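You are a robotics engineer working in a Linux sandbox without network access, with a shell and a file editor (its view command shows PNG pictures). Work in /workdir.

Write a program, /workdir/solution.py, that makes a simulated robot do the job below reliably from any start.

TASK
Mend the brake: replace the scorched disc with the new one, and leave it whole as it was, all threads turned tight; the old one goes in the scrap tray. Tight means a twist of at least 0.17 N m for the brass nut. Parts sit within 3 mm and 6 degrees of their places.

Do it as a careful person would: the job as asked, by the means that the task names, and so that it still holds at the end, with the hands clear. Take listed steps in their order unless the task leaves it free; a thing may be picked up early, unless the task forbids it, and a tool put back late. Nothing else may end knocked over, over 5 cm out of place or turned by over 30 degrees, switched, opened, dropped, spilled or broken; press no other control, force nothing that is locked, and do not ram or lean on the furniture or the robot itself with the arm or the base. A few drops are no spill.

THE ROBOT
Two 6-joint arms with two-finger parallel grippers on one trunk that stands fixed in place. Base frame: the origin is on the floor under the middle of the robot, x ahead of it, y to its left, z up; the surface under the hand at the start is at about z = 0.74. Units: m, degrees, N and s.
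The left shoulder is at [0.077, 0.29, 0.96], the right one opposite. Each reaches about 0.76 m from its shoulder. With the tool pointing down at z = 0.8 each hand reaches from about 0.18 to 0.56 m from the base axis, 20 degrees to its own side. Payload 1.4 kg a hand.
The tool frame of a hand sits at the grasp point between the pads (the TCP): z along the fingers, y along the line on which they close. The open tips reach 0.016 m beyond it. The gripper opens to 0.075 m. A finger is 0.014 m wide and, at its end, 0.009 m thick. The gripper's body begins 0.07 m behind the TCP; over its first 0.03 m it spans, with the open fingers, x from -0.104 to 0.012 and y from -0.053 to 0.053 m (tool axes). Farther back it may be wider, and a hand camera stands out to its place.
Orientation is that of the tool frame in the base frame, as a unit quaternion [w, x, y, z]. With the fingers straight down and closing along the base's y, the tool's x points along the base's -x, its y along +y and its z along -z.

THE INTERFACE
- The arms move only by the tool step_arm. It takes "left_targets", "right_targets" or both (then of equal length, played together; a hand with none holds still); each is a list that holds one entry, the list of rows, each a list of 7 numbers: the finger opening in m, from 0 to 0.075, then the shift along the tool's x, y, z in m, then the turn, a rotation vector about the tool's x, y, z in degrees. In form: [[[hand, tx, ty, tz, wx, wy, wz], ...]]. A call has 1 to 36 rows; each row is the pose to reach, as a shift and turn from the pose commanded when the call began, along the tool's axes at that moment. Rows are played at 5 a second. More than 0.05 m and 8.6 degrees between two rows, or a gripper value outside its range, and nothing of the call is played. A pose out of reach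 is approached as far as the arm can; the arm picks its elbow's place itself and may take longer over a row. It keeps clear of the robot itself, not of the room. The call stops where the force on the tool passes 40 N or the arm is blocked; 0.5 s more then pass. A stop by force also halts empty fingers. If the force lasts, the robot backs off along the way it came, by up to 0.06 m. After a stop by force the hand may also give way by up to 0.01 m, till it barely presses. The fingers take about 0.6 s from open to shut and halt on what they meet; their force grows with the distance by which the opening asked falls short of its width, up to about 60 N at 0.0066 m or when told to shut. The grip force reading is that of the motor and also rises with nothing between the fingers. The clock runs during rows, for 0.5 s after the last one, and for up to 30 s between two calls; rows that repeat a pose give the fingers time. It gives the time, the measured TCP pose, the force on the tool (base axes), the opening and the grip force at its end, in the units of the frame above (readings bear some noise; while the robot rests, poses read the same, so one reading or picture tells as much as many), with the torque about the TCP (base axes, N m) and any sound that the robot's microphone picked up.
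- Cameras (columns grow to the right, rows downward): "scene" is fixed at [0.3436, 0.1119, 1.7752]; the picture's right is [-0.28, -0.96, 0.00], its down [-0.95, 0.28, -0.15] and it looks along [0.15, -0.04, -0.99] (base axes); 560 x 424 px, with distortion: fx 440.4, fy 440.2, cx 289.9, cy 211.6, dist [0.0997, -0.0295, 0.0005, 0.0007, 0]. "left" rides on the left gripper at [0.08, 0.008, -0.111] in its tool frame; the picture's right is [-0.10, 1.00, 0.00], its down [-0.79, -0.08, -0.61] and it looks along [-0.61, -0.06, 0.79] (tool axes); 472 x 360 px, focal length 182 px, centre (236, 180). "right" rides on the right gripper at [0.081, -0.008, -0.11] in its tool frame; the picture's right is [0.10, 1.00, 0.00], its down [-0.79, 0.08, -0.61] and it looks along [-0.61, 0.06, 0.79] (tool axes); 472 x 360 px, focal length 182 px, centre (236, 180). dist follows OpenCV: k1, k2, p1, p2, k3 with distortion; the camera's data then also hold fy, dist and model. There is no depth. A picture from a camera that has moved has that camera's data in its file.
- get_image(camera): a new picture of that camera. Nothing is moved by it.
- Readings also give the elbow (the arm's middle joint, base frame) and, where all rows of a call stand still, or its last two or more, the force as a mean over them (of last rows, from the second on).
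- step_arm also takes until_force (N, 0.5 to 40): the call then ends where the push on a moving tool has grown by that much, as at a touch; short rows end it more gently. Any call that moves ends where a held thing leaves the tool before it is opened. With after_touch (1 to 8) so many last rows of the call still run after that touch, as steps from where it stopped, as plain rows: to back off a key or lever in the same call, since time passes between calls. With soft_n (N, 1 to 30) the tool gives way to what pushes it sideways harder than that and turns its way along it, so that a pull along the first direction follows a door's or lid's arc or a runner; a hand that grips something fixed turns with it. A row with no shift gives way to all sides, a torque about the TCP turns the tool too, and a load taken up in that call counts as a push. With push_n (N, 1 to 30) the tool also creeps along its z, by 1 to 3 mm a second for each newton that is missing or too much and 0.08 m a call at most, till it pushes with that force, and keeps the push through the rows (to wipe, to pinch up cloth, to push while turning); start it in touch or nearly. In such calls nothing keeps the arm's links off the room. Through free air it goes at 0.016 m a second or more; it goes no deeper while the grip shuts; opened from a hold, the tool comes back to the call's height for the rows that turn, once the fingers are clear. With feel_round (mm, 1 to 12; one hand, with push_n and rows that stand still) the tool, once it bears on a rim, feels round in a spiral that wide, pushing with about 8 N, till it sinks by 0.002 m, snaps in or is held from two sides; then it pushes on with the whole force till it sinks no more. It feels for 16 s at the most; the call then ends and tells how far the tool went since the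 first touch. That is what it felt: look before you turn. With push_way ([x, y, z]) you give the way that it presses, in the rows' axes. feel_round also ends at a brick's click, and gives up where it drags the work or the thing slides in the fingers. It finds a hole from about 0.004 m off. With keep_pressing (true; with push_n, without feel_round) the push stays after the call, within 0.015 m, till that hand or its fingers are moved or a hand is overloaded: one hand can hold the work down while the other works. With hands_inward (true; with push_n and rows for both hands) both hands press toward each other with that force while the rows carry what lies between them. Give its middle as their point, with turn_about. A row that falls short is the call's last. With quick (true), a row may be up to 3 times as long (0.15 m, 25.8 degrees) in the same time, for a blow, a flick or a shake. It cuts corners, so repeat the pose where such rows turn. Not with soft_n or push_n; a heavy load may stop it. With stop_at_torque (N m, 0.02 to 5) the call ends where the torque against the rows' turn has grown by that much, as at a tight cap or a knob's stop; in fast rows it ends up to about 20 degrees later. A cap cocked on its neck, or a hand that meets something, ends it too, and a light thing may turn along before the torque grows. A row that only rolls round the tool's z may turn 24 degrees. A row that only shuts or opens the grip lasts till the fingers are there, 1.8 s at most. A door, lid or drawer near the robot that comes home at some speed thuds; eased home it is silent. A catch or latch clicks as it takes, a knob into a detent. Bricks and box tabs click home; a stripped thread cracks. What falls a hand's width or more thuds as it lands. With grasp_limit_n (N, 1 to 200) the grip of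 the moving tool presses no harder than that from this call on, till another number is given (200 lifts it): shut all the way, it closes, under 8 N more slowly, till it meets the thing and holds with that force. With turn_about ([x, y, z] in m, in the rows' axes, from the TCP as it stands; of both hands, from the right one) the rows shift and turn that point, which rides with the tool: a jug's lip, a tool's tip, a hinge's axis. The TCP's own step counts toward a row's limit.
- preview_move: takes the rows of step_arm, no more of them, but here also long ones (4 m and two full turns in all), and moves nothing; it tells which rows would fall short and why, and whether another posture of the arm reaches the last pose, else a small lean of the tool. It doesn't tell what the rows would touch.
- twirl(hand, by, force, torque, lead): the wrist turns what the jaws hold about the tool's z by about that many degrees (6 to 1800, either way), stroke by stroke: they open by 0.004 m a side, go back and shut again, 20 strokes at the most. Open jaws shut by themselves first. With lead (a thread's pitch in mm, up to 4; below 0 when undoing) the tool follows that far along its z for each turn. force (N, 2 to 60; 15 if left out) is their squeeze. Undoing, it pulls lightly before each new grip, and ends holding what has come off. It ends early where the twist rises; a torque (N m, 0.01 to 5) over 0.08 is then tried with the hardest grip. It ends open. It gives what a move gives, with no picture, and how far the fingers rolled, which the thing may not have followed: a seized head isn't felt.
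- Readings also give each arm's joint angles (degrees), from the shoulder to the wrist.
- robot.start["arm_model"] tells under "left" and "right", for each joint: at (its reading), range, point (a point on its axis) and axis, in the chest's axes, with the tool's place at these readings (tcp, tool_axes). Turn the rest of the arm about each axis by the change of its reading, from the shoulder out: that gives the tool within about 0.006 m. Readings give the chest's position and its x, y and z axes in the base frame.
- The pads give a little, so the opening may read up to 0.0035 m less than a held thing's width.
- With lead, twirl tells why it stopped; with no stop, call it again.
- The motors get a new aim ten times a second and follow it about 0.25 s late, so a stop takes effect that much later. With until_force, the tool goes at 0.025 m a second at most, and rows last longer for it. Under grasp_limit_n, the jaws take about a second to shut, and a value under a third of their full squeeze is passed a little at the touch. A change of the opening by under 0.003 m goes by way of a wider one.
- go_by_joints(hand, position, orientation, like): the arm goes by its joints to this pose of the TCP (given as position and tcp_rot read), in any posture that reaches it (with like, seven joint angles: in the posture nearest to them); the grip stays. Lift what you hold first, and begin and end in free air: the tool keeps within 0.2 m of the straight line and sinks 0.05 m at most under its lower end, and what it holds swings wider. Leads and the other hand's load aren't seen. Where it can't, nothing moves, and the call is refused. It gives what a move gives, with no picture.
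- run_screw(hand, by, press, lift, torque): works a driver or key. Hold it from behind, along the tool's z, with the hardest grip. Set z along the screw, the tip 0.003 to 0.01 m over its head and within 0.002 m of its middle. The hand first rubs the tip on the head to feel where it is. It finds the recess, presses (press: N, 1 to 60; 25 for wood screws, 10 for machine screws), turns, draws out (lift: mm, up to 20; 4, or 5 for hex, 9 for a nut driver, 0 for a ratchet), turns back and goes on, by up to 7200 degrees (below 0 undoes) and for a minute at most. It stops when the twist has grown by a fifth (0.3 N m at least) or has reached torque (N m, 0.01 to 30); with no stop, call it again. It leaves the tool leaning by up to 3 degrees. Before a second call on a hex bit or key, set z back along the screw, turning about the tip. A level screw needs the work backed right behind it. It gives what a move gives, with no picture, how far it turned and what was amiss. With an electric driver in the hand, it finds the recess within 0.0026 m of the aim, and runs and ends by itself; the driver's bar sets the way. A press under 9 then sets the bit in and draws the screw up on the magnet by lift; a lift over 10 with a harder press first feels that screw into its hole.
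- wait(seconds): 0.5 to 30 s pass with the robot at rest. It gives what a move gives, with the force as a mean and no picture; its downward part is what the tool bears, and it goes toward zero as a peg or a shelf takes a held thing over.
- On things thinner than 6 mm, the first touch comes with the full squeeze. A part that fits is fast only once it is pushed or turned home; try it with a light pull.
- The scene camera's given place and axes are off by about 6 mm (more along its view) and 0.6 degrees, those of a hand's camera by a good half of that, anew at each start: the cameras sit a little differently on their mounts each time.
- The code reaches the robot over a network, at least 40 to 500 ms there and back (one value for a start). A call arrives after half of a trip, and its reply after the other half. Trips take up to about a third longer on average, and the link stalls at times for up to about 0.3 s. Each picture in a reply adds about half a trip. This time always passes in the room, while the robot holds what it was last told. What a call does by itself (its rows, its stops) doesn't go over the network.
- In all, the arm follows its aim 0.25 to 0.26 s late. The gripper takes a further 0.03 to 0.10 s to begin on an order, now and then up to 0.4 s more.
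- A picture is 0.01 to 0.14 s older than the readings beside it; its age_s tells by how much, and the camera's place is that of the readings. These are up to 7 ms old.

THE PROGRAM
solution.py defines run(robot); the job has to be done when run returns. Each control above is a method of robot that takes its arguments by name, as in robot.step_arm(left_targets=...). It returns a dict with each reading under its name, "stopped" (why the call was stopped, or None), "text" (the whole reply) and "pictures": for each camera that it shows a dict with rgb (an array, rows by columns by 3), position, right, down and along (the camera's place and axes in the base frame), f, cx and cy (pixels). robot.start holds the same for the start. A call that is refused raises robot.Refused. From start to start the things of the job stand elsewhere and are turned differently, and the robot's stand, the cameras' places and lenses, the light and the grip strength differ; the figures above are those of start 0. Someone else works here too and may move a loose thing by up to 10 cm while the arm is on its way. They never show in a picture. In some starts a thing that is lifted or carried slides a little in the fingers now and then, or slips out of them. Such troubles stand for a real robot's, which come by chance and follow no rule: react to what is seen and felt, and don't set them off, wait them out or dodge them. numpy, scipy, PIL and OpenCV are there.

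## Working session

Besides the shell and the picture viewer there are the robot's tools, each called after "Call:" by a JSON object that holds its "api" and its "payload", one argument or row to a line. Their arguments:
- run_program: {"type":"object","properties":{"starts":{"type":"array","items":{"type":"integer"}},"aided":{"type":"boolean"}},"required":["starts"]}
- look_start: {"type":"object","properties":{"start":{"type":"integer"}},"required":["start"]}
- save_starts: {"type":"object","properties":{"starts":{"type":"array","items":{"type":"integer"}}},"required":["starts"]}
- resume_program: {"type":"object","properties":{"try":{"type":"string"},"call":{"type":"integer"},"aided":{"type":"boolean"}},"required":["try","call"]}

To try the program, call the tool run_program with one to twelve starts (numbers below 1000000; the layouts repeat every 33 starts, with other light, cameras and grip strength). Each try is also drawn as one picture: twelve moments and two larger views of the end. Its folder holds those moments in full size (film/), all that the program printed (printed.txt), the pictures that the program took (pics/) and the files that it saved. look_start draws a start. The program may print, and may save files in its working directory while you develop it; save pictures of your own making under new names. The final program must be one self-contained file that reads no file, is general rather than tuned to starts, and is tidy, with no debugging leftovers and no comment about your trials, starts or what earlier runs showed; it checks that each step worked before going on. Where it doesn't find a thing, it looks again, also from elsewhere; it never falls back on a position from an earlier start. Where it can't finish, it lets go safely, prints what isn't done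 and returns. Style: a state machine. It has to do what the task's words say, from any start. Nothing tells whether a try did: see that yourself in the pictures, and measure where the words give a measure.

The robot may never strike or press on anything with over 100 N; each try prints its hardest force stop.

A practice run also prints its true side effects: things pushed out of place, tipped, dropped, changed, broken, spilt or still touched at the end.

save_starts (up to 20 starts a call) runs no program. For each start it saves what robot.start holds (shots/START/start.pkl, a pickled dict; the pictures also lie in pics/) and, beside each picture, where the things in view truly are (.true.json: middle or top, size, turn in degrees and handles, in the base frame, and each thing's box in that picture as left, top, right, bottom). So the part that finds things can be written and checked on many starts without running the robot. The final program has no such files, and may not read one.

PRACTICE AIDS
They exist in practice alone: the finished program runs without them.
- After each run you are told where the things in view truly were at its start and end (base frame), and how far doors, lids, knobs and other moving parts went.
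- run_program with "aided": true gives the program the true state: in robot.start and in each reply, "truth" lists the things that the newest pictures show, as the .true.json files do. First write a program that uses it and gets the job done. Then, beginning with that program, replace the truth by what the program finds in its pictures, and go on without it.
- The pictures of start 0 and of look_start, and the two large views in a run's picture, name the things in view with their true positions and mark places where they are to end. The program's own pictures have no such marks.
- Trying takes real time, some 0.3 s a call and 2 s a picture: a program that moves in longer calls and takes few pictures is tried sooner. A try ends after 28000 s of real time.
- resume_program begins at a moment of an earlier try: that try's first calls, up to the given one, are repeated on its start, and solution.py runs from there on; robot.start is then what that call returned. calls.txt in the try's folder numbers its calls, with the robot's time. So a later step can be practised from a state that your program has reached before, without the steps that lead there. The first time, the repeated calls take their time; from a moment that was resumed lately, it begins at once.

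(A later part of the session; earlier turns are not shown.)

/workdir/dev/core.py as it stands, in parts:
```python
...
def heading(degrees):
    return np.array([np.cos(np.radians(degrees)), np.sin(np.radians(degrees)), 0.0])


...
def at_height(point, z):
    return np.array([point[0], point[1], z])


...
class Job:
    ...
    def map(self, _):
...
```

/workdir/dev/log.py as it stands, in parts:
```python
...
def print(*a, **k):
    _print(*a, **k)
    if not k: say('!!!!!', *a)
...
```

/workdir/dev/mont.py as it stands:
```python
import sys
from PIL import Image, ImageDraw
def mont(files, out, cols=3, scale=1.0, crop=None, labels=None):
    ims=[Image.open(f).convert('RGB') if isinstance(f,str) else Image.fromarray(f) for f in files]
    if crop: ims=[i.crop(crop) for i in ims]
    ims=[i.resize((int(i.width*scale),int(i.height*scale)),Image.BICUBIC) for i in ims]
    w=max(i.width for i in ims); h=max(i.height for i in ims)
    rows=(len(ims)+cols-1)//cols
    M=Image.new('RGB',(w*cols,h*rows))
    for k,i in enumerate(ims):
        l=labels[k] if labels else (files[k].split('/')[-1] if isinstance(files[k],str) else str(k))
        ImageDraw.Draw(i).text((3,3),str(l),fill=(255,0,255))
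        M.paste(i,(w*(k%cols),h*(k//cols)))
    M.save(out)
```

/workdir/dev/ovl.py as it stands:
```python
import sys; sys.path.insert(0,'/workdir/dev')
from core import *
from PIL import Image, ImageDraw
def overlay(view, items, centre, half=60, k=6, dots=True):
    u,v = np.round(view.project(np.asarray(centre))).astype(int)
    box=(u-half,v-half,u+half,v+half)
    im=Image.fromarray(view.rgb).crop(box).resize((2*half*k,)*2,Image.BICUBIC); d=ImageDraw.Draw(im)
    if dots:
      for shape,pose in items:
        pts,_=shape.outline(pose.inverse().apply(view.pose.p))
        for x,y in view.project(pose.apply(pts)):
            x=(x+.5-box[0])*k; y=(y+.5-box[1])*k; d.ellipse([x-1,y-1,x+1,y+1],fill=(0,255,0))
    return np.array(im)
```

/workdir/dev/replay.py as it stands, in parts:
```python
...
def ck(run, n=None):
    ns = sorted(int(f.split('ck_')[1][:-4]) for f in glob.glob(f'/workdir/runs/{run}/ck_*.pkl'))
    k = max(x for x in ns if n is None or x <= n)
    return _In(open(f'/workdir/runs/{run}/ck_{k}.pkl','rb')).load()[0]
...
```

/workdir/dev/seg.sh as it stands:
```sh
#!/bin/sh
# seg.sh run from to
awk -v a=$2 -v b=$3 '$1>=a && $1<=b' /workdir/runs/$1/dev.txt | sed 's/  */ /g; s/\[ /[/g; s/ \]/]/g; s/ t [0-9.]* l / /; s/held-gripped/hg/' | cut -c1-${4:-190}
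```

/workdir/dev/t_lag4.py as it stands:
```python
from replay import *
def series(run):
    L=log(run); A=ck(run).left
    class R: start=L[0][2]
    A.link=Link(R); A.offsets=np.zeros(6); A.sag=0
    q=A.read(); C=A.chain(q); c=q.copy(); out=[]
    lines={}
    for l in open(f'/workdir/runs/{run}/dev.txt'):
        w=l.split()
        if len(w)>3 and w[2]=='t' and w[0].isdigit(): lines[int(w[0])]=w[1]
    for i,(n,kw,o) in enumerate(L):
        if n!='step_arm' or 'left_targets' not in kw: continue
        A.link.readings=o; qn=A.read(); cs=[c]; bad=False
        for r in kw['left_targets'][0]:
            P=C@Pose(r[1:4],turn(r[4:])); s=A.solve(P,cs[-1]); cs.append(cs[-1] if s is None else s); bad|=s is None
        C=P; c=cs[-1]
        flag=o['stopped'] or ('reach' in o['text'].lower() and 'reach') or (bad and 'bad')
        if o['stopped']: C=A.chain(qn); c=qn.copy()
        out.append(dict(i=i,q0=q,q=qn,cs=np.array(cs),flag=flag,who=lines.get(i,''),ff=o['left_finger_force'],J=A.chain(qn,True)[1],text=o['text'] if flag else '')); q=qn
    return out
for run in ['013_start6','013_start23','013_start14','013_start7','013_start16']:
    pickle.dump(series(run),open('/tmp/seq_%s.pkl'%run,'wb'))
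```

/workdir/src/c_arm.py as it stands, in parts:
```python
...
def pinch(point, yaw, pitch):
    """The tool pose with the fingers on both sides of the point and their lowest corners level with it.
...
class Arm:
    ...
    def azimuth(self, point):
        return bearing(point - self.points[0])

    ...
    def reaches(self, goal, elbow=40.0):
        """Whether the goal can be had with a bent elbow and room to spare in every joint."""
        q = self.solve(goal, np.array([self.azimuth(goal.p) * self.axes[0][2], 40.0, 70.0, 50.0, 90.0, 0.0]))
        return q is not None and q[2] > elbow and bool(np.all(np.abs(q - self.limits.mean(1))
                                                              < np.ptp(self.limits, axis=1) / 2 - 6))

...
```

```bash
cd /workdir
grep -h ">>" runs/015_start*/dev.txt | cut -d' ' -f2- | sed 's/row [0-9]*/row N/' | cut -c1-150 | sort | uniq -c | sort -rn | head; n=$(grep -m1 "===== fit collar" runs/015_start104/dev.txt | cut -d' ' -f1); dev/seg.sh 015_start104 $((n+10)) $((n+30)) 150 | grep -v "see \|truth"
```

```text
     55    >> step_arm heard: snap
     55    >> step_arm heard: pop
      1    >> step_arm stopped in row N (left hand): the held thing left the tool; the commanded pose is now the measured one
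302 load collar q [0.92] 367.7 280.4 825.7 y56.6 t2.1 hg [0. 0. 0. -0. -0. 0.]
303 approach_seat<insert [451.2 212.8 828.7] y-60 [0.1 -1.4 -0.6 0.1 0.2 0.1] F [-0.1, 0.7, 0.9] Mz 0.02 op 0.0241 51.4 rise 29.4
304 load collar q [0.9] 454.1 207.9 809.2 y0.2 t0.4 hg [0. -0.1 0. 0.1 0.1 -0.]
305 aim_at_seat<insert [451.1 212.7 812.8] y-60 [0.5 -1.4 0.8 -0. -0.1 -0.2] F [-0.5, -0.4, 1.4] Mz 0.07 op 0.0241 50.8 rise 14.3
306 load collar q [0.86] 454.1 207.8 793.3 y-0.1 t0.1 hg [0. -0. 0. 0.1 0.1 0.]
307 trim<aim_at_seat [451.2 212.8 812.7] y-60 [0.6 -1.6 0.9 -0.1 -0.1 0.] F [-0.3, -0.4, 1.3] Mz -0.01 op 0.0241 51.0 rise 14.4
308 trim<aim_at_seat [451. 213.3 812.3] y-60 [0.5 -1.1 0.5 -0. -0.1 -0.2] F [0.3, 0.1, 1.7] Mz -0.01 op 0.0241 51.2 rise 14.0
309 trim<aim_at_seat [450.6 213.3 812.2] y-60 [0.1 -1.1 0.4 -0.1 0.1 0.2] F [0.3, 0.7, 1.3] Mz -0.01 op 0.0241 51.1 rise 13.9
310 insert<fit [452. 213.2 808.4] y-60 [1.5 -1.2 4.1 -0.4 -0.2 0.] F [0.9, -0.9, 7.8] Mz 0.04 op 0.0241 50.5 rise 10.1
311 insert<fit [452.4 212.9 809.3] y-60 [1.9 -1.5 4.9 -0.4 -0.4 0.] F [4.5, 0.2, 2.1] Mz -0.05 op 0.0241 51.0 rise 11.0
312 aim_at_seat<insert [451.2 214.8 812.3] y-60 [0.7 0.4 0.5 0.2 0.1 0.2] F [-0.5, 1.2, -2.2] Mz -0.02 op 0.0241 51.2 rise 13.9
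313 load collar q [0.81] 454.1 209.9 792.8 y0.4 t0.2 hg [-0. -0. 0. 0.1 0.1 0.]
314 insert<fit [450.2 214.1 806.5] y-60 [-0.8 0.1 1.3 0.1 0.3 0.] F [-0.6, 0.1, 2.9] Mz 0.02 op 0.0241 51.4 rise 7.2
315 insert<fit [449.9 215. 802.5] y-60 [-1.1 0.9 -2.7 0.4 0.5 -0.] F [4.1, 0.4, -1.8] Mz -0.02 op 0.0241 50.9 rise 3.2
316 >> step_arm heard: snap
316 press_home<fit [449.3 215.7 798.9] y-59 [-0.6 0.7 -0.4 0.2 0. 0.4] F [1.1, 1.5, 7.7] Mz -0.06 op 0.0241 51.0 rise -0.4
317 press_home<fit [449.3 215.5 798.7] y-60 [-0.7 0.5 -0.6 0.2 0.6 0.2] F [-2.7, 1.1, 10.2] Mz 0.05 op 0.0241 50.4 rise -0.7
318 press_home<fit [448.7 215.9 798.4] y-60 [-1.2 0.9 -0.8 0.2 -0.1 0.3] F [3.7, 1.0, 11.0] Mz 0.05 op 0.0241 50.5 rise -0.9
319 press_home<fit [447.5 216.3 797.] y-60 [-2.4 1.4 -2.2 0.5 0.9 0.2] F [-1.7, 1.5, 20.5] Mz 0.01 op 0.0241 50.7 rise -2.3
320 press_home<fit [444.2 217.3 795.3] y-60 [-5.7 2.3 -4. 0.5 0.5 0.2] F [2.2, 0.1, 20.3] Mz 0.04 op 0.0241 51.1 rise -4.1
321 ease<press_home [449.7 215.6 799.] y-60 [5.5 -1.7 3.7 -0.5 -1.1 -0.1] F [0.0, 0.6, 5.7] Mz -0.04 op 0.0241 50.9 rise -0.3
321 !!!!! fit: the collar does not click
322 >> step_arm heard: pop
322 withdraw<recover [448.7 216. 843.6] y-60 [-1. 0.4 -1. 0.1 0.2 -0.2] F [-0.3, 0.7, -2.6] Mz 0.03 op 0.0241 51.2 rise 44.3
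322 ===== put_away collar real 1095
```

```bash
cd /workdir && n=$(grep -m1 '!!!!!' runs/015_start107/dev.txt | cut -d' ' -f1); dev/seg.sh 015_start107 $((n-17)) $n 140 | grep -v "see brake"; echo; dev/seg.sh 015_start114 121 130 220; echo;  n=$(grep -m1 '!!!!!' runs/015_start102/dev.txt | cut -d' ' -f1); dev/seg.sh 015_start102 $((n-3)) $((n+12)) 140 | grep -v overviews
```

```text
269 comes_off<undo [563.9 45.7 823.4] y19 [0.9 -0.1 -10.9 0. 0. 0.] F [-6.7, 5.4, -2.6] Mz -0.09 op 0.0226 31.2 
270 comes_off<undo [563.8 45.8 824.3] y19 [0.7 -0. -14. -0. -0. 0.1] F [-0.2, 0.7, -7.5] Mz -0.03 op 0.0227 30.3 
271 comes_off<undo [562.3 46.6 823.7] y19 [-0.7 0.9 0.5 -0.1 -0.1 0.1] F [5.5, -3.1, -3.9] Mz 0.06 op 0.0227 29.7 
272 stand_round<undo [568.6 54.2 823.6] y-71 [1.7 -0.5 2. -0.3 -0.3 -0.1] F [-4.7, 1.1, 1.1] Mz 0.05 op 0.0445 0.1 
273 truth P 505 60 788 y-90 | N 544 60 804 y-88 | B 505 60 767 y-90
273 sits nut q 0.85 rise 6.0 tilt 0.0 count 6.0
274 stroke<undo [563.1 45.9 823.3] y19 [-0.1 -0.4 1.1 -0.3 -0.1 -0.3] F [-6.3, 4.5, 0.7] Mz -0.08 op 0.0222 25.0 
275 grip<undo<unscrew [563.2 45.9 823.2] y19 F [-4.9, 4.6, 1.3] Mz -0.04 op 0.0225 30.8 
276 comes_off<undo [563.4 46.1 825.7] y19 [0.2 0.2 -4.6 -0.1 -0. 0.] F [1.0, 0.1, -2.8] Mz -0.05 op 0.0225 30.5 
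277 comes_off<undo [560.5 47.7 828.9] y19 [-2.7 1.7 -5.3 0.2 0.6 0.] F [0.1, 1.3, -3.0] Mz -0.04 op 0.0225 30.7 
278 comes_off<undo [559.3 48.2 828.9] y19 [-3.9 2.3 -9.3 0.5 0.9 0.] F [-7.3, 5.1, -0.9] Mz 0.0 op 0.0225 30.8 
279 comes_off<undo [558.7 48.4 829.9] y19 [-4.5 2.5 -12.3 0.7 1.2 -0.] F [-6.9, 4.3, -1.8] Mz -0.02 op 0.0225 30.2 
280 comes_off<undo [557.3 49. 825.5] y19 [-5.9 3.1 2.3 0.5 0.9 -0.] F [1.2, -1.0, -2.1] Mz -0.04 op 0.0225 31.0 
281 stand_round<undo [569.1 54.8 825.] y-71 [1.6 -0.1 3. -0.2 -0.4 -0.1] F [-3.9, 1.8, 0.9] Mz 0.07 op 0.0447 0.0 
282 truth N 536 69 796 y-24 t71
282 sits nut q 0.05 rise 6.8 tilt 0.0 count 6.0
283 trim<stand_round [568.8 55.1 825.] y-71 [2.2 -0.1 3.3 -0.2 -0.6 -0.] F [3.5, -0.9, 0.1] Mz -0.04 op 0.0447 0.1 
284 trim<stand_round [565.3 56.5 819.] y-71 [-1.3 1.3 -2.8 0.2 0.4 0.1] F [0.9, 0.4, 1.9] Mz -0.02 op 0.0447 0.0 
285 trim<stand_round [566.8 55.5 821.2] y-71 [0.2 0.3 -0.6 0.1 0.3 0.1] F [1.2, 1.1, -2.1] Mz 0.05 op 0.0447 0.0 
286 stroke<undo [564.1 45.9 825.] y19 [1.8 -0.7 3. -0.6 -0.5 0.] F [-3.1, 2.6, 1.3] Mz -0.03 op 0.0 15.1 
286 !!!!! unscrew: the fingers lost the nut

121 grip<undo<unscrew [370.2 193. 820.6] y82 F [-4.6, 1.6, -0.3] Mz 0.01 op 0.0229 32.0 
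122 comes_off<undo [369.2 193.4 824.8] y82 [-1. 0.4 -2.8 -0.1 0.4 0.1] F [-0.5, 0.3, -3.5] Mz 0.0 op 0.0229 32.6 
123 comes_off<undo [368.6 193.9 829.6] y82 [-1.6 0.9 -2. 0.1 0.3 0.] F [-0.9, 0.8, -4.0] Mz 0.0 op 0.0229 32.5 
124 withdraw<undo [367.1 194.5 854.6] y82 [-1.6 0.6 -0.2 0.2 0.5 0.1] F [0.4, 1.2, -3.5] Mz -0.02 op 0.0229 32.3 rise 40.1
125 truth D 283 126 744 y-157 | N 381 194 837 y-49 t1
125 load nut q [0.82] 367.0 197.9 825.0 y0.1 t1.1 hg [0. 0.8 0.2 0.4 0. -0.]
125 see brake ok q [0.56] 390.9 164.4 740.2 y-0.1 t0.6
126 >> step_arm stopped in row 16 (left hand): the held thing left the tool; the commanded pose is now the measured one
126 !!!!! unscrew: the left arm was stopped: stopped in row 16 (left hand): the held thing left the tool; the commanded pose is now the measured one
126 LOST nut 412.0 336.9 854.8 y7.8 t166.8
128 truth P 405 160 788 y-90 | N 398 317 753 y127 t180
129 truth D 283 126 744 y-157 | P 405 160 788 y-90 | N 444 160 798 y-90 | N 398 317 753 y127 t180 | N 367 339 753 y-115 | B 405 160 767 y-90 | T 371 -53 754 y-69

293 grip<set_down<put_in_tray [466.1 -69.2 800.5] y-42 F [-0.2, 1.5, -2.6] Mz -0.02 op 0.071 0.0 
294 truth N 479 190 753 y-79 | O 467 -77 748 y-75
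294 see scorched disc ok q [0.71] 472.1 -74.7 747.2 y-12.4 t0.2
294 ===== fit new disc real 1348
295 take<fetch [397.5 128.6 790.] y-54 [1.1 -0.7 0.8 -0.2 -0.4 -0.1] F [0.9, -1.1, 2.2] Mz 0.02 op 0.071 0.0 
296 truth D 373 168 744 y95 | P 568 231 749 y-37
296 see new disc FAILED q [0.07 0.26 0.27] 400.3 124.0 740.0 y6.5 t0.0
296 !!!!! fit: the new disc is not where it was
297 withdraw<recover [397.7 129. 845.5] y-54 [0.3 0.4 0.9 -0.2 -0.3 -0.] F [-0.6, 0.6, -3.1] Mz 0.06 op 0.071 0.0 
297 ===== search new disc real 1358
299 discover new disc True q 0.85 375.9 173.2 740.0 y2.6 t0.0
299 ===== fit new disc real 1364
300 take<fetch [370. 173.8 789.1] y3 [0.6 0.9 -0. -0.2 -0.1 0.5] F [0.0, -0.4, 2.3] Mz -0.05 op 0.0707 0.1 
301 see new disc ok q [0.84] 374.9 172.6 738.9 y3.0 t0.3
302 take<fetch [370. 171.9 770.4] y3 [1.7 -0.4 0.4 -0.3 -0.3 0.4] F [0.7, 0.6, 3.0] Mz -0.04 op 0.0707 0.0 
303 see new disc ok q [0.81] 375.3 172.3 738.8 y3.5 t0.4
304 take<fetch [369. 172.5 757.4] y3 [0.2 0.5 -0.6 -0. -0.2 -0.2] F [-0.4, 1.0, 1.8] Mz 0.01 op 0.0707 0.2 
305 see new disc ok q [0.77] 374.9 172.2 738.8 y3.6 t0.5
306 grip<grip_checked<take [369.1 172.3 757.4] y3 F [-0.1, 1.1, 3.8] Mz -0.01 op 0.0545 38.6 
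307 take<fetch [368.9 172.5 769.5] y3 [-0.2 0.2 -0.8 0.1 0.1 0.] F [0.1, 0.8, -2.6] Mz 0.04 op 0.0545 38.9 
308 withdraw<take [367.9 173.4 844.2] y3 [-0.9 0.9 -0.4 0.1 0.2 -0.] F [-1.0, 1.1, -3.3] Mz 0.02 op 0.0545 39.0 
```

```bash
cd /workdir/dev && sed -i 's/^for run in \[.*/for run in sys.argv[1:]:/' t_lag4.py && python3 t_lag4.py 015_start107 && python3 - <<'E'
import pickle,numpy as np
np.set_printoptions(precision=1,suppress=True,linewidth=200)
S=pickle.load(open('/tmp/seq_015_start107.pkl','rb'))
for s in S:
    if 262<=s['i']<=285: print(s['i'],s['who'][:10].ljust(10),'q',s['q'][1:4],'cmd',s['cs'][-1][1:4],'lag',s['cs'][-1]-s['q'])
E
cd ..; for s in 100 101 102 104 107 108 111 116 122 123 128; do grep "=====" runs/015_start$s/dev.txt | awk -v s=$s 'BEGIN{printf s": "} NR>2&&NR<7{printf $1" "} END{print ""}'; done | tr '\n' '|'
```

```text
262 trim<stand q [63.5 44.6 57.6] cmd [62.4 44.4 57.7] lag [-0.3 -1.1 -0.2  0.1  0.7  0.4]
263 stroke<und q [63.8 43.7 58.1] cmd [65.7 42.6 59.3] lag [ 0.4  1.9 -1.1  1.2  1.1  0.7]
264 stand_roun q [64.4 42.7 58.6] cmd [65.6 42.8 59.1] lag [-0.4  1.2  0.1  0.5 -0.6 -0.7]
266 stroke<und q [64.2 42.9 58.5] cmd [65.9 42.2 59.5] lag [ 0.4  1.6 -0.7  1.1  1.1  0.8]
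267 grip<undo< q [64.2 43.  58.5] cmd [65.9 42.2 59.5] lag [ 0.4  1.7 -0.8  1.1  0.9  0.5]
268 comes_off< q [63.9 43.4 58.2] cmd [62.1 41.2 60.7] lag [ 0.4 -1.8 -2.2  2.5  0.7  0.5]
269 comes_off< q [64.7 42.  59. ] cmd [65.3 40.4 61.5] lag [ 0.3  0.6 -1.6  2.5  0.6  0.5]
270 comes_off< q [64.5 42.2 59. ] cmd [62.1 39.4 62.5] lag [ 0.3 -2.4 -2.8  3.5  0.6  0.4]
271 comes_off< q [63.6 44.  58. ] cmd [62.2 44.2 57.8] lag [ 0.3 -1.4  0.2 -0.2  0.6 -0.6]
272 stand_roun q [64.8 41.9 59. ] cmd [65.7 42.4 59.3] lag [-0.3  1.   0.5  0.3 -0.3 -0.4]
274 stroke<und q [64.3 42.8 58.6] cmd [66.1 41.6 59.9] lag [ 0.4  1.8 -1.2  1.3  1.   0.9]
275 grip<undo< q [64.3 42.8 58.6] cmd [66.1 41.6 59.9] lag [ 0.4  1.8 -1.2  1.3  0.9  0.6]
276 comes_off< q [64.2 42.4 59. ] cmd [62.2 41.  60.8] lag [ 0.4 -2.  -1.4  1.8  0.8  0.6]
277 comes_off< q [63.9 42.2 60.2] cmd [62.2 40.1 61.7] lag [ 0.4 -1.6 -2.1  1.5  0.8  0.6]
278 comes_off< q [64.2 41.5 61.1] cmd [65.4 39.3 62.6] lag [ 0.3  1.2 -2.2  1.5  0.7  0.6]
279 comes_off< q [64.5 40.7 61.9] cmd [65.5 38.3 63.5] lag [ 0.3  1.  -2.4  1.6  0.6  0.6]
280 comes_off< q [63.1 44.4 59.2] cmd [62.3 44.  58. ] lag [ 0.3 -0.8 -0.4 -1.2  0.7  0.6]
281 stand_roun q [64.7 41.8 59.1] cmd [66.  41.9 59.6] lag [-0.2  1.3  0.1  0.5 -0.4 -0.4]
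283 trim<stand q [64.1 42.9 58.4] cmd [62.4 44.3 57.9] lag [ 0.4 -1.8  1.4 -0.5  0.7  0.7]
284 trim<stand q [64.5 43.3 58.6] cmd [65.5 44.4 59.2] lag [0.4 1.  1.1 0.6 0.6 0.5]
285 trim<stand q [64.9 42.  59.3] cmd [62.3 42.7 59.2] lag [ 0.4 -2.6  0.7 -0.1 -0.5 -0.6]
100: 25 92 143 226 |101: 25 76 129 213 |102: 27 92 146 231 |104: 25 77 129 181 |107: 25 103 155 288 |108: 25 78 131 187 |111: 25 79 131 184 |116: 25 79 132 209 |122: 25 105 158 253 |123: 25 77 129 203 |128: 25 76 129 225 |
```

```bash
cd /workdir/dev && cat > t_pull.py <<'E'
import sys,re,glob
for f in sorted(glob.glob('/workdir/runs/%s_start*/dev.txt'%sys.argv[1])):
    out=[];cur=None;z0=0
    for l in open(f):
        m=re.match(r'(\d+) (\S+) t \S+ l \[(.*?)\].* F \[(.*?)\]',l)
        if not m: continue
        z=float(m[3].split()[2]); F=float(m[4].split(',')[2])
        if m[2].startswith('comes_off'):
            if cur is None: cur=[]
            cur.append('%.0f/%.0f'%(z-z0,F))
        else:
            if cur: out.append(' '.join(cur)+('+' if m[2].startswith('withdraw') else '-'))
            cur=None; z0=z
    print(f.split('start')[1][:3],' | '.join(out))
E
python3 t_pull.py 015; python3 t_pull.py 013 | head -2
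```

```text
100 4/-3 7/-2+ | 7/-3+ | 3/-6 0/2- | 9/-2+
101 7/-2+ | 4/-4 12/-2+ | 4/-7 -0/5- | 7/-2 12/-1+
102 7/-2 8/-3+ | 5/-2 6/-2 13/-4+ | 2/-7 1/-2- | 5/-3 6/-1 8/-1+
104 6/-3 10/-3+ | 6/-2 11/-2+ | 8/-2+
107 6/-2 9/-3+ | 6/-3 11/-3+ | 1/-5 0/-3 1/-8 0/-4- | 2/-3 6/-3 6/-1 7/-2 2/-2-
108 4/-2 7/-3 11/-2+ | 7/-2+ | 5/-3 10/-4+
111 7/-3 10/-3+ | 7/-3 10/-4+ | 6/-3 10/-4+
114 5/-3 10/-3+ | 4/-4 9/-4+
116 7/-2 11/-1+ | 7/-2+ | 2/-7 0/3- | 5/-3 8/-2+
122 2/-9 0/6- | 11/-2+ | 7/-3 14/-1+ | 2/-8 0/5- | 6/-2 12/-2+
123 4/-3 8/-3+ | 4/-3 9/-3+ | 2/-6 -0/3- | 5/-3 9/-3+
128 9/-4+ | 6/-3 10/-0+ | 2/-8 -0/0- | 3/-3 8/-1+
14/ 4/-3 8/-4+ | 4/-3 9/-3+ | 4/-3 6/-4 10/-2+ | 6/-2 9/-3- | 7/-2 10/-3- | 2/-7 0/3- | 6/-3 10/-4- | 7/-3 11/-2- | 8/-3- | 9/-2- | 8/-3- | 1/-10 0/1- | 1/-9 0/1-
16/ 2/-3 6/-2 10/-3+ | 1/-6 1/-8 -0/2- | 5/-3 8/-2+ | 1/-6 2/-9 0/2- | 4/-2 9/-2+ | 8/-1- | 5/-2 11/-2- | 3/0 7/-3 9/-2- | 7/-2 10/-1- | 6/-1 7/-3- | 5/1 6/-3 5/-2 8/-2- | 8/-3- | 2/-2 8/-3- | 14/-2- | 10/-2- | 2/0+ | 2/-3 6/-3 10/-1- | 1/-2 2/-2 3/-3 4/-4 0/2-
```

```bash
cd /workdir/dev && python3 - <<'E'
from replay import *
A=ck('015_start107').left
for r in (.33,.42,.47,.5,.52,.54,.567):
    p=at_height(A.points[0]+r*heading(-24),.804); az=A.azimuth(p); s=''
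    for el in (46,52):
        s+=' el%d:'%el
        for pitch in (12,20,28,36,44):
            h=[next((w-5 for w in range(5,105,5) if not A.reaches(pinch(p,az+way*w,pitch),el)),100) for way in (-1,1)]; s+=' %d'%sum(h)
    print(r,s)
E
cd ..; for s in 111 123 128; do n=$(grep -m1 '!!!!!' runs/015_start$s/dev.txt | cut -d' ' -f1); dev/seg.sh 015_start$s $((n-2)) $((n+1)) 130; done
```

```text
0.33  el46: 200 200 200 190 180 el52: 200 200 200 190 180
0.42  el46: 200 200 200 190 180 el52: 200 200 200 190 180
0.47  el46: 200 200 200 190 180 el52: 200 200 200 190 180
0.5  el46: 200 190 180 170 170 el52: 150 170 170 160 160
0.52  el46: 0 140 150 150 150 el52: 0 120 140 150 150
0.54  el46: 0 80 120 135 140 el52: 0 50 110 130 130
0.567  el46: 0 0 80 110 120 el52: 0 0 60 100 120
231 truth O 404 159 833 y-91 t1
231 load scorched disc q [0.55] 412.4 155.7 828.1 y0.5 t0.8 hg [0. -0.5 0.1 0. -0.2 0.]
232 carry_over<put_in_tray [510.9 -92.4 813.5] y-41 [-1.6 3. -3.2 1.1 0.3 0.1] F [0.5, 0.3, 2.2] Mz -0.02 op 0.0542 36.3 
233 truth N 339 248 753 y-138 | O 509 -92 795 y-73 t2
233 load scorched disc q [0.64] 516.5 -97.3 795.7 y19.0 t1.4 hg [0. -0.3 0.1 0.3 0. 0.]
233 see scrap tray ok q [0.23 0.44 0.43] 521.0 -114.7 741.2 y3.1 t0.2
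233 !!!!! scrap: the scorched disc cannot be set down there
234 withdraw<recover [511.4 -92.7 846.] y-41 [0.5 -0.3 2.3 -0.3 -0.2 -0.] F [4.0, -3.0, -2.3] Mz -0.03 op 0.0542 35.8 
234 ===== put_away scorched disc real 928
286 take<scrap t 712.7 r [428.5 -8.7 768.4] y38 [-0.1 0. -1.2 -0. 0.1 0.] F [0.4, -0.5, -3.1] Mz 0.04 op 0.0543 37.0 
287 withdraw<take t 715.3 r [427.6 -9.8 843.2] y38 [-0.9 -1.1 -0.4 -0.2 0.4 -0.] F [0.4, 0.5, -3.2] Mz 0.02 op 0.0543 37.4 
288 truth O 420 -9 830 y-71 t1
288 load scorched disc q [0.57] 433.6 -4.8 825.0 y-85.7 t0.8 hg [-0.3 0.2 -0.1 -0. 0.2 -0.]
288 !!!!! scrap: the scorched disc cannot be set down there
289 withdraw<recover t 717.1 r [427.9 -9.7 843.4] y38 [0.3 0.1 -0.2 0. -0. -0.] F [2.2, 0.2, -2.2] Mz 0.02 op 0.0543 37.2 
289 ===== put_away scorched disc real 1122
280 truth O 553 210 827 y-90
280 load scorched disc q [0.66] 539.9 214.6 823.7 y-0.5 t0.2 hg [0.1 -0.4 -0. 0. -0. 0.]
281 carry_over<put_in_tray [562.2 -46.6 799.2] y-35 [-8.3 4.9 -17.9 1.9 1.8 -0.1] F [-5.9, 4.7, 0.6] Mz -0.01 op 0.0544 36.5 
282 truth O 576 -56 781 y-65 t3
282 load scorched disc q [0.65] 568.2 -50.7 780.8 y25.2 t2.6 hg [0.2 -0.3 0. -0.1 0.1 0.]
282 see scrap tray FAILED q [0.18 0.24 0.3] 577.1 -56.2 740.0 y-11.7 t0.0
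282 !!!!! scrap: the scrap tray is not where it was
283 withdraw<recover [565. -48.9 858.7] y-35 [2.7 -2.3 15.3 -0.8 -1.3 -0.] F [-1.6, 0.8, -1.0] Mz -0.04 op 0.0544 36.5 
283 ===== put_away scorched disc real 1210
```

```bash
cd /workdir
cat > dev/t_q.py <<'E'
import sys,re,glob,collections,numpy as np
Q=collections.defaultdict(list); tl=[]
for f in sorted(glob.glob('/workdir/runs/%s_start*/dev.txt'%sys.argv[1])):
    for l in open(f):
        m=re.match(r'\d+\s+(see|load) (.*?) (?:ok |FAILED )?q \[(.*?)\]',l)
        if m: Q[m[1]+' '+m[2]].append(max(map(float,m[3].split()[-1:])))
        m=re.match(r'\d+\s+sits (.*?) q (\S+)',l)
        if m: Q['sits '+m[1]].append(float(m[2]))
        if ' truth ' in l:
            tl+=[(f.split('start')[1][:-8],l.split()[0],x) for x in re.findall(r'([NPDOC]) \d+ -?\d+ (\d+) y\S+ t(\d+)',l) if int(x[2])>3]
for k in sorted(Q): print(k.ljust(20),len(Q[k]),np.percentile(Q[k],[0,2,10,50]).round(2))
print(tl[:30])
E
python3 dev/t_q.py 015; python3 dev/t_err.py 015_start100 015_start104 015_start122 2>&1 | tail -15
```

```text
load collar          283 [0.71 0.73 0.78 0.85]
load end plate       23 [0.57 0.57 0.58 0.62]
load new disc        40 [0.65 0.67 0.69 0.73]
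load nut             71 [0.69 0.74 0.78 0.82]
load scorched disc   40 [0.55 0.56 0.57 0.61]
see brake            835 [0.37 0.43 0.55 0.61]
see collar           221 [0.73 0.75 0.78 0.83]
see end plate        10 [0.69 0.69 0.69 0.72]
see new disc         42 [0.27 0.67 0.8  0.83]
see nut              33 [0.75 0.76 0.78 0.81]
see scorched disc    46 [0.63 0.64 0.64 0.67]
see scrap tray       13 [0.3  0.33 0.44 0.74]
sits new disc        10 [0.69 0.7  0.72 0.76]
sits nut             475 [0.05 0.61 0.67 0.74]
[('107', '282', ('N', '796', '71')), ('107', '290', ('N', '797', '90')), ('107', '295', ('N', '796', '71')), ('107', '310', ('N', '796', '71')), ('107', '323', ('N', '796', '71')), ('111', '257', ('O', '795', '6')), ('114', '128', ('N', '753', '180')), ('114', '129', ('N', '753', '180'))]
015_start100 nut 3 mean [ 0.9  0.1 -1. ] sd [1.5 0.3 1. ]
015_start100 new disc 2 mean [-0.8 -0.2  0.3] sd [0.2 0.5 0.3]
015_start100 collar 25 mean [-1.1 -0.   0.9] sd [0.8 0.5 0.6]
015_start104 nut 3 mean [-0.6 -0.6  0.2] sd [0.8 0.2 0.7]
015_start104 new disc 6 mean [-0.7  0.1  0.7] sd [0.4 0.2 0.2]
015_start104 collar 20 mean [-1.1  0.4  0.9] sd [0.6 0.3 0.5]
015_start122 nut 3 mean [ 1.1 -1.  -1.4] sd [2.2 0.8 1.1]
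015_start122 new disc 2 mean [-0.7 -0.5  0.6] sd [0.4 0.2 0.2]
015_start122 collar 13 mean [-0.6  0.3  0.6] sd [0.9 0.5 0.6]
```

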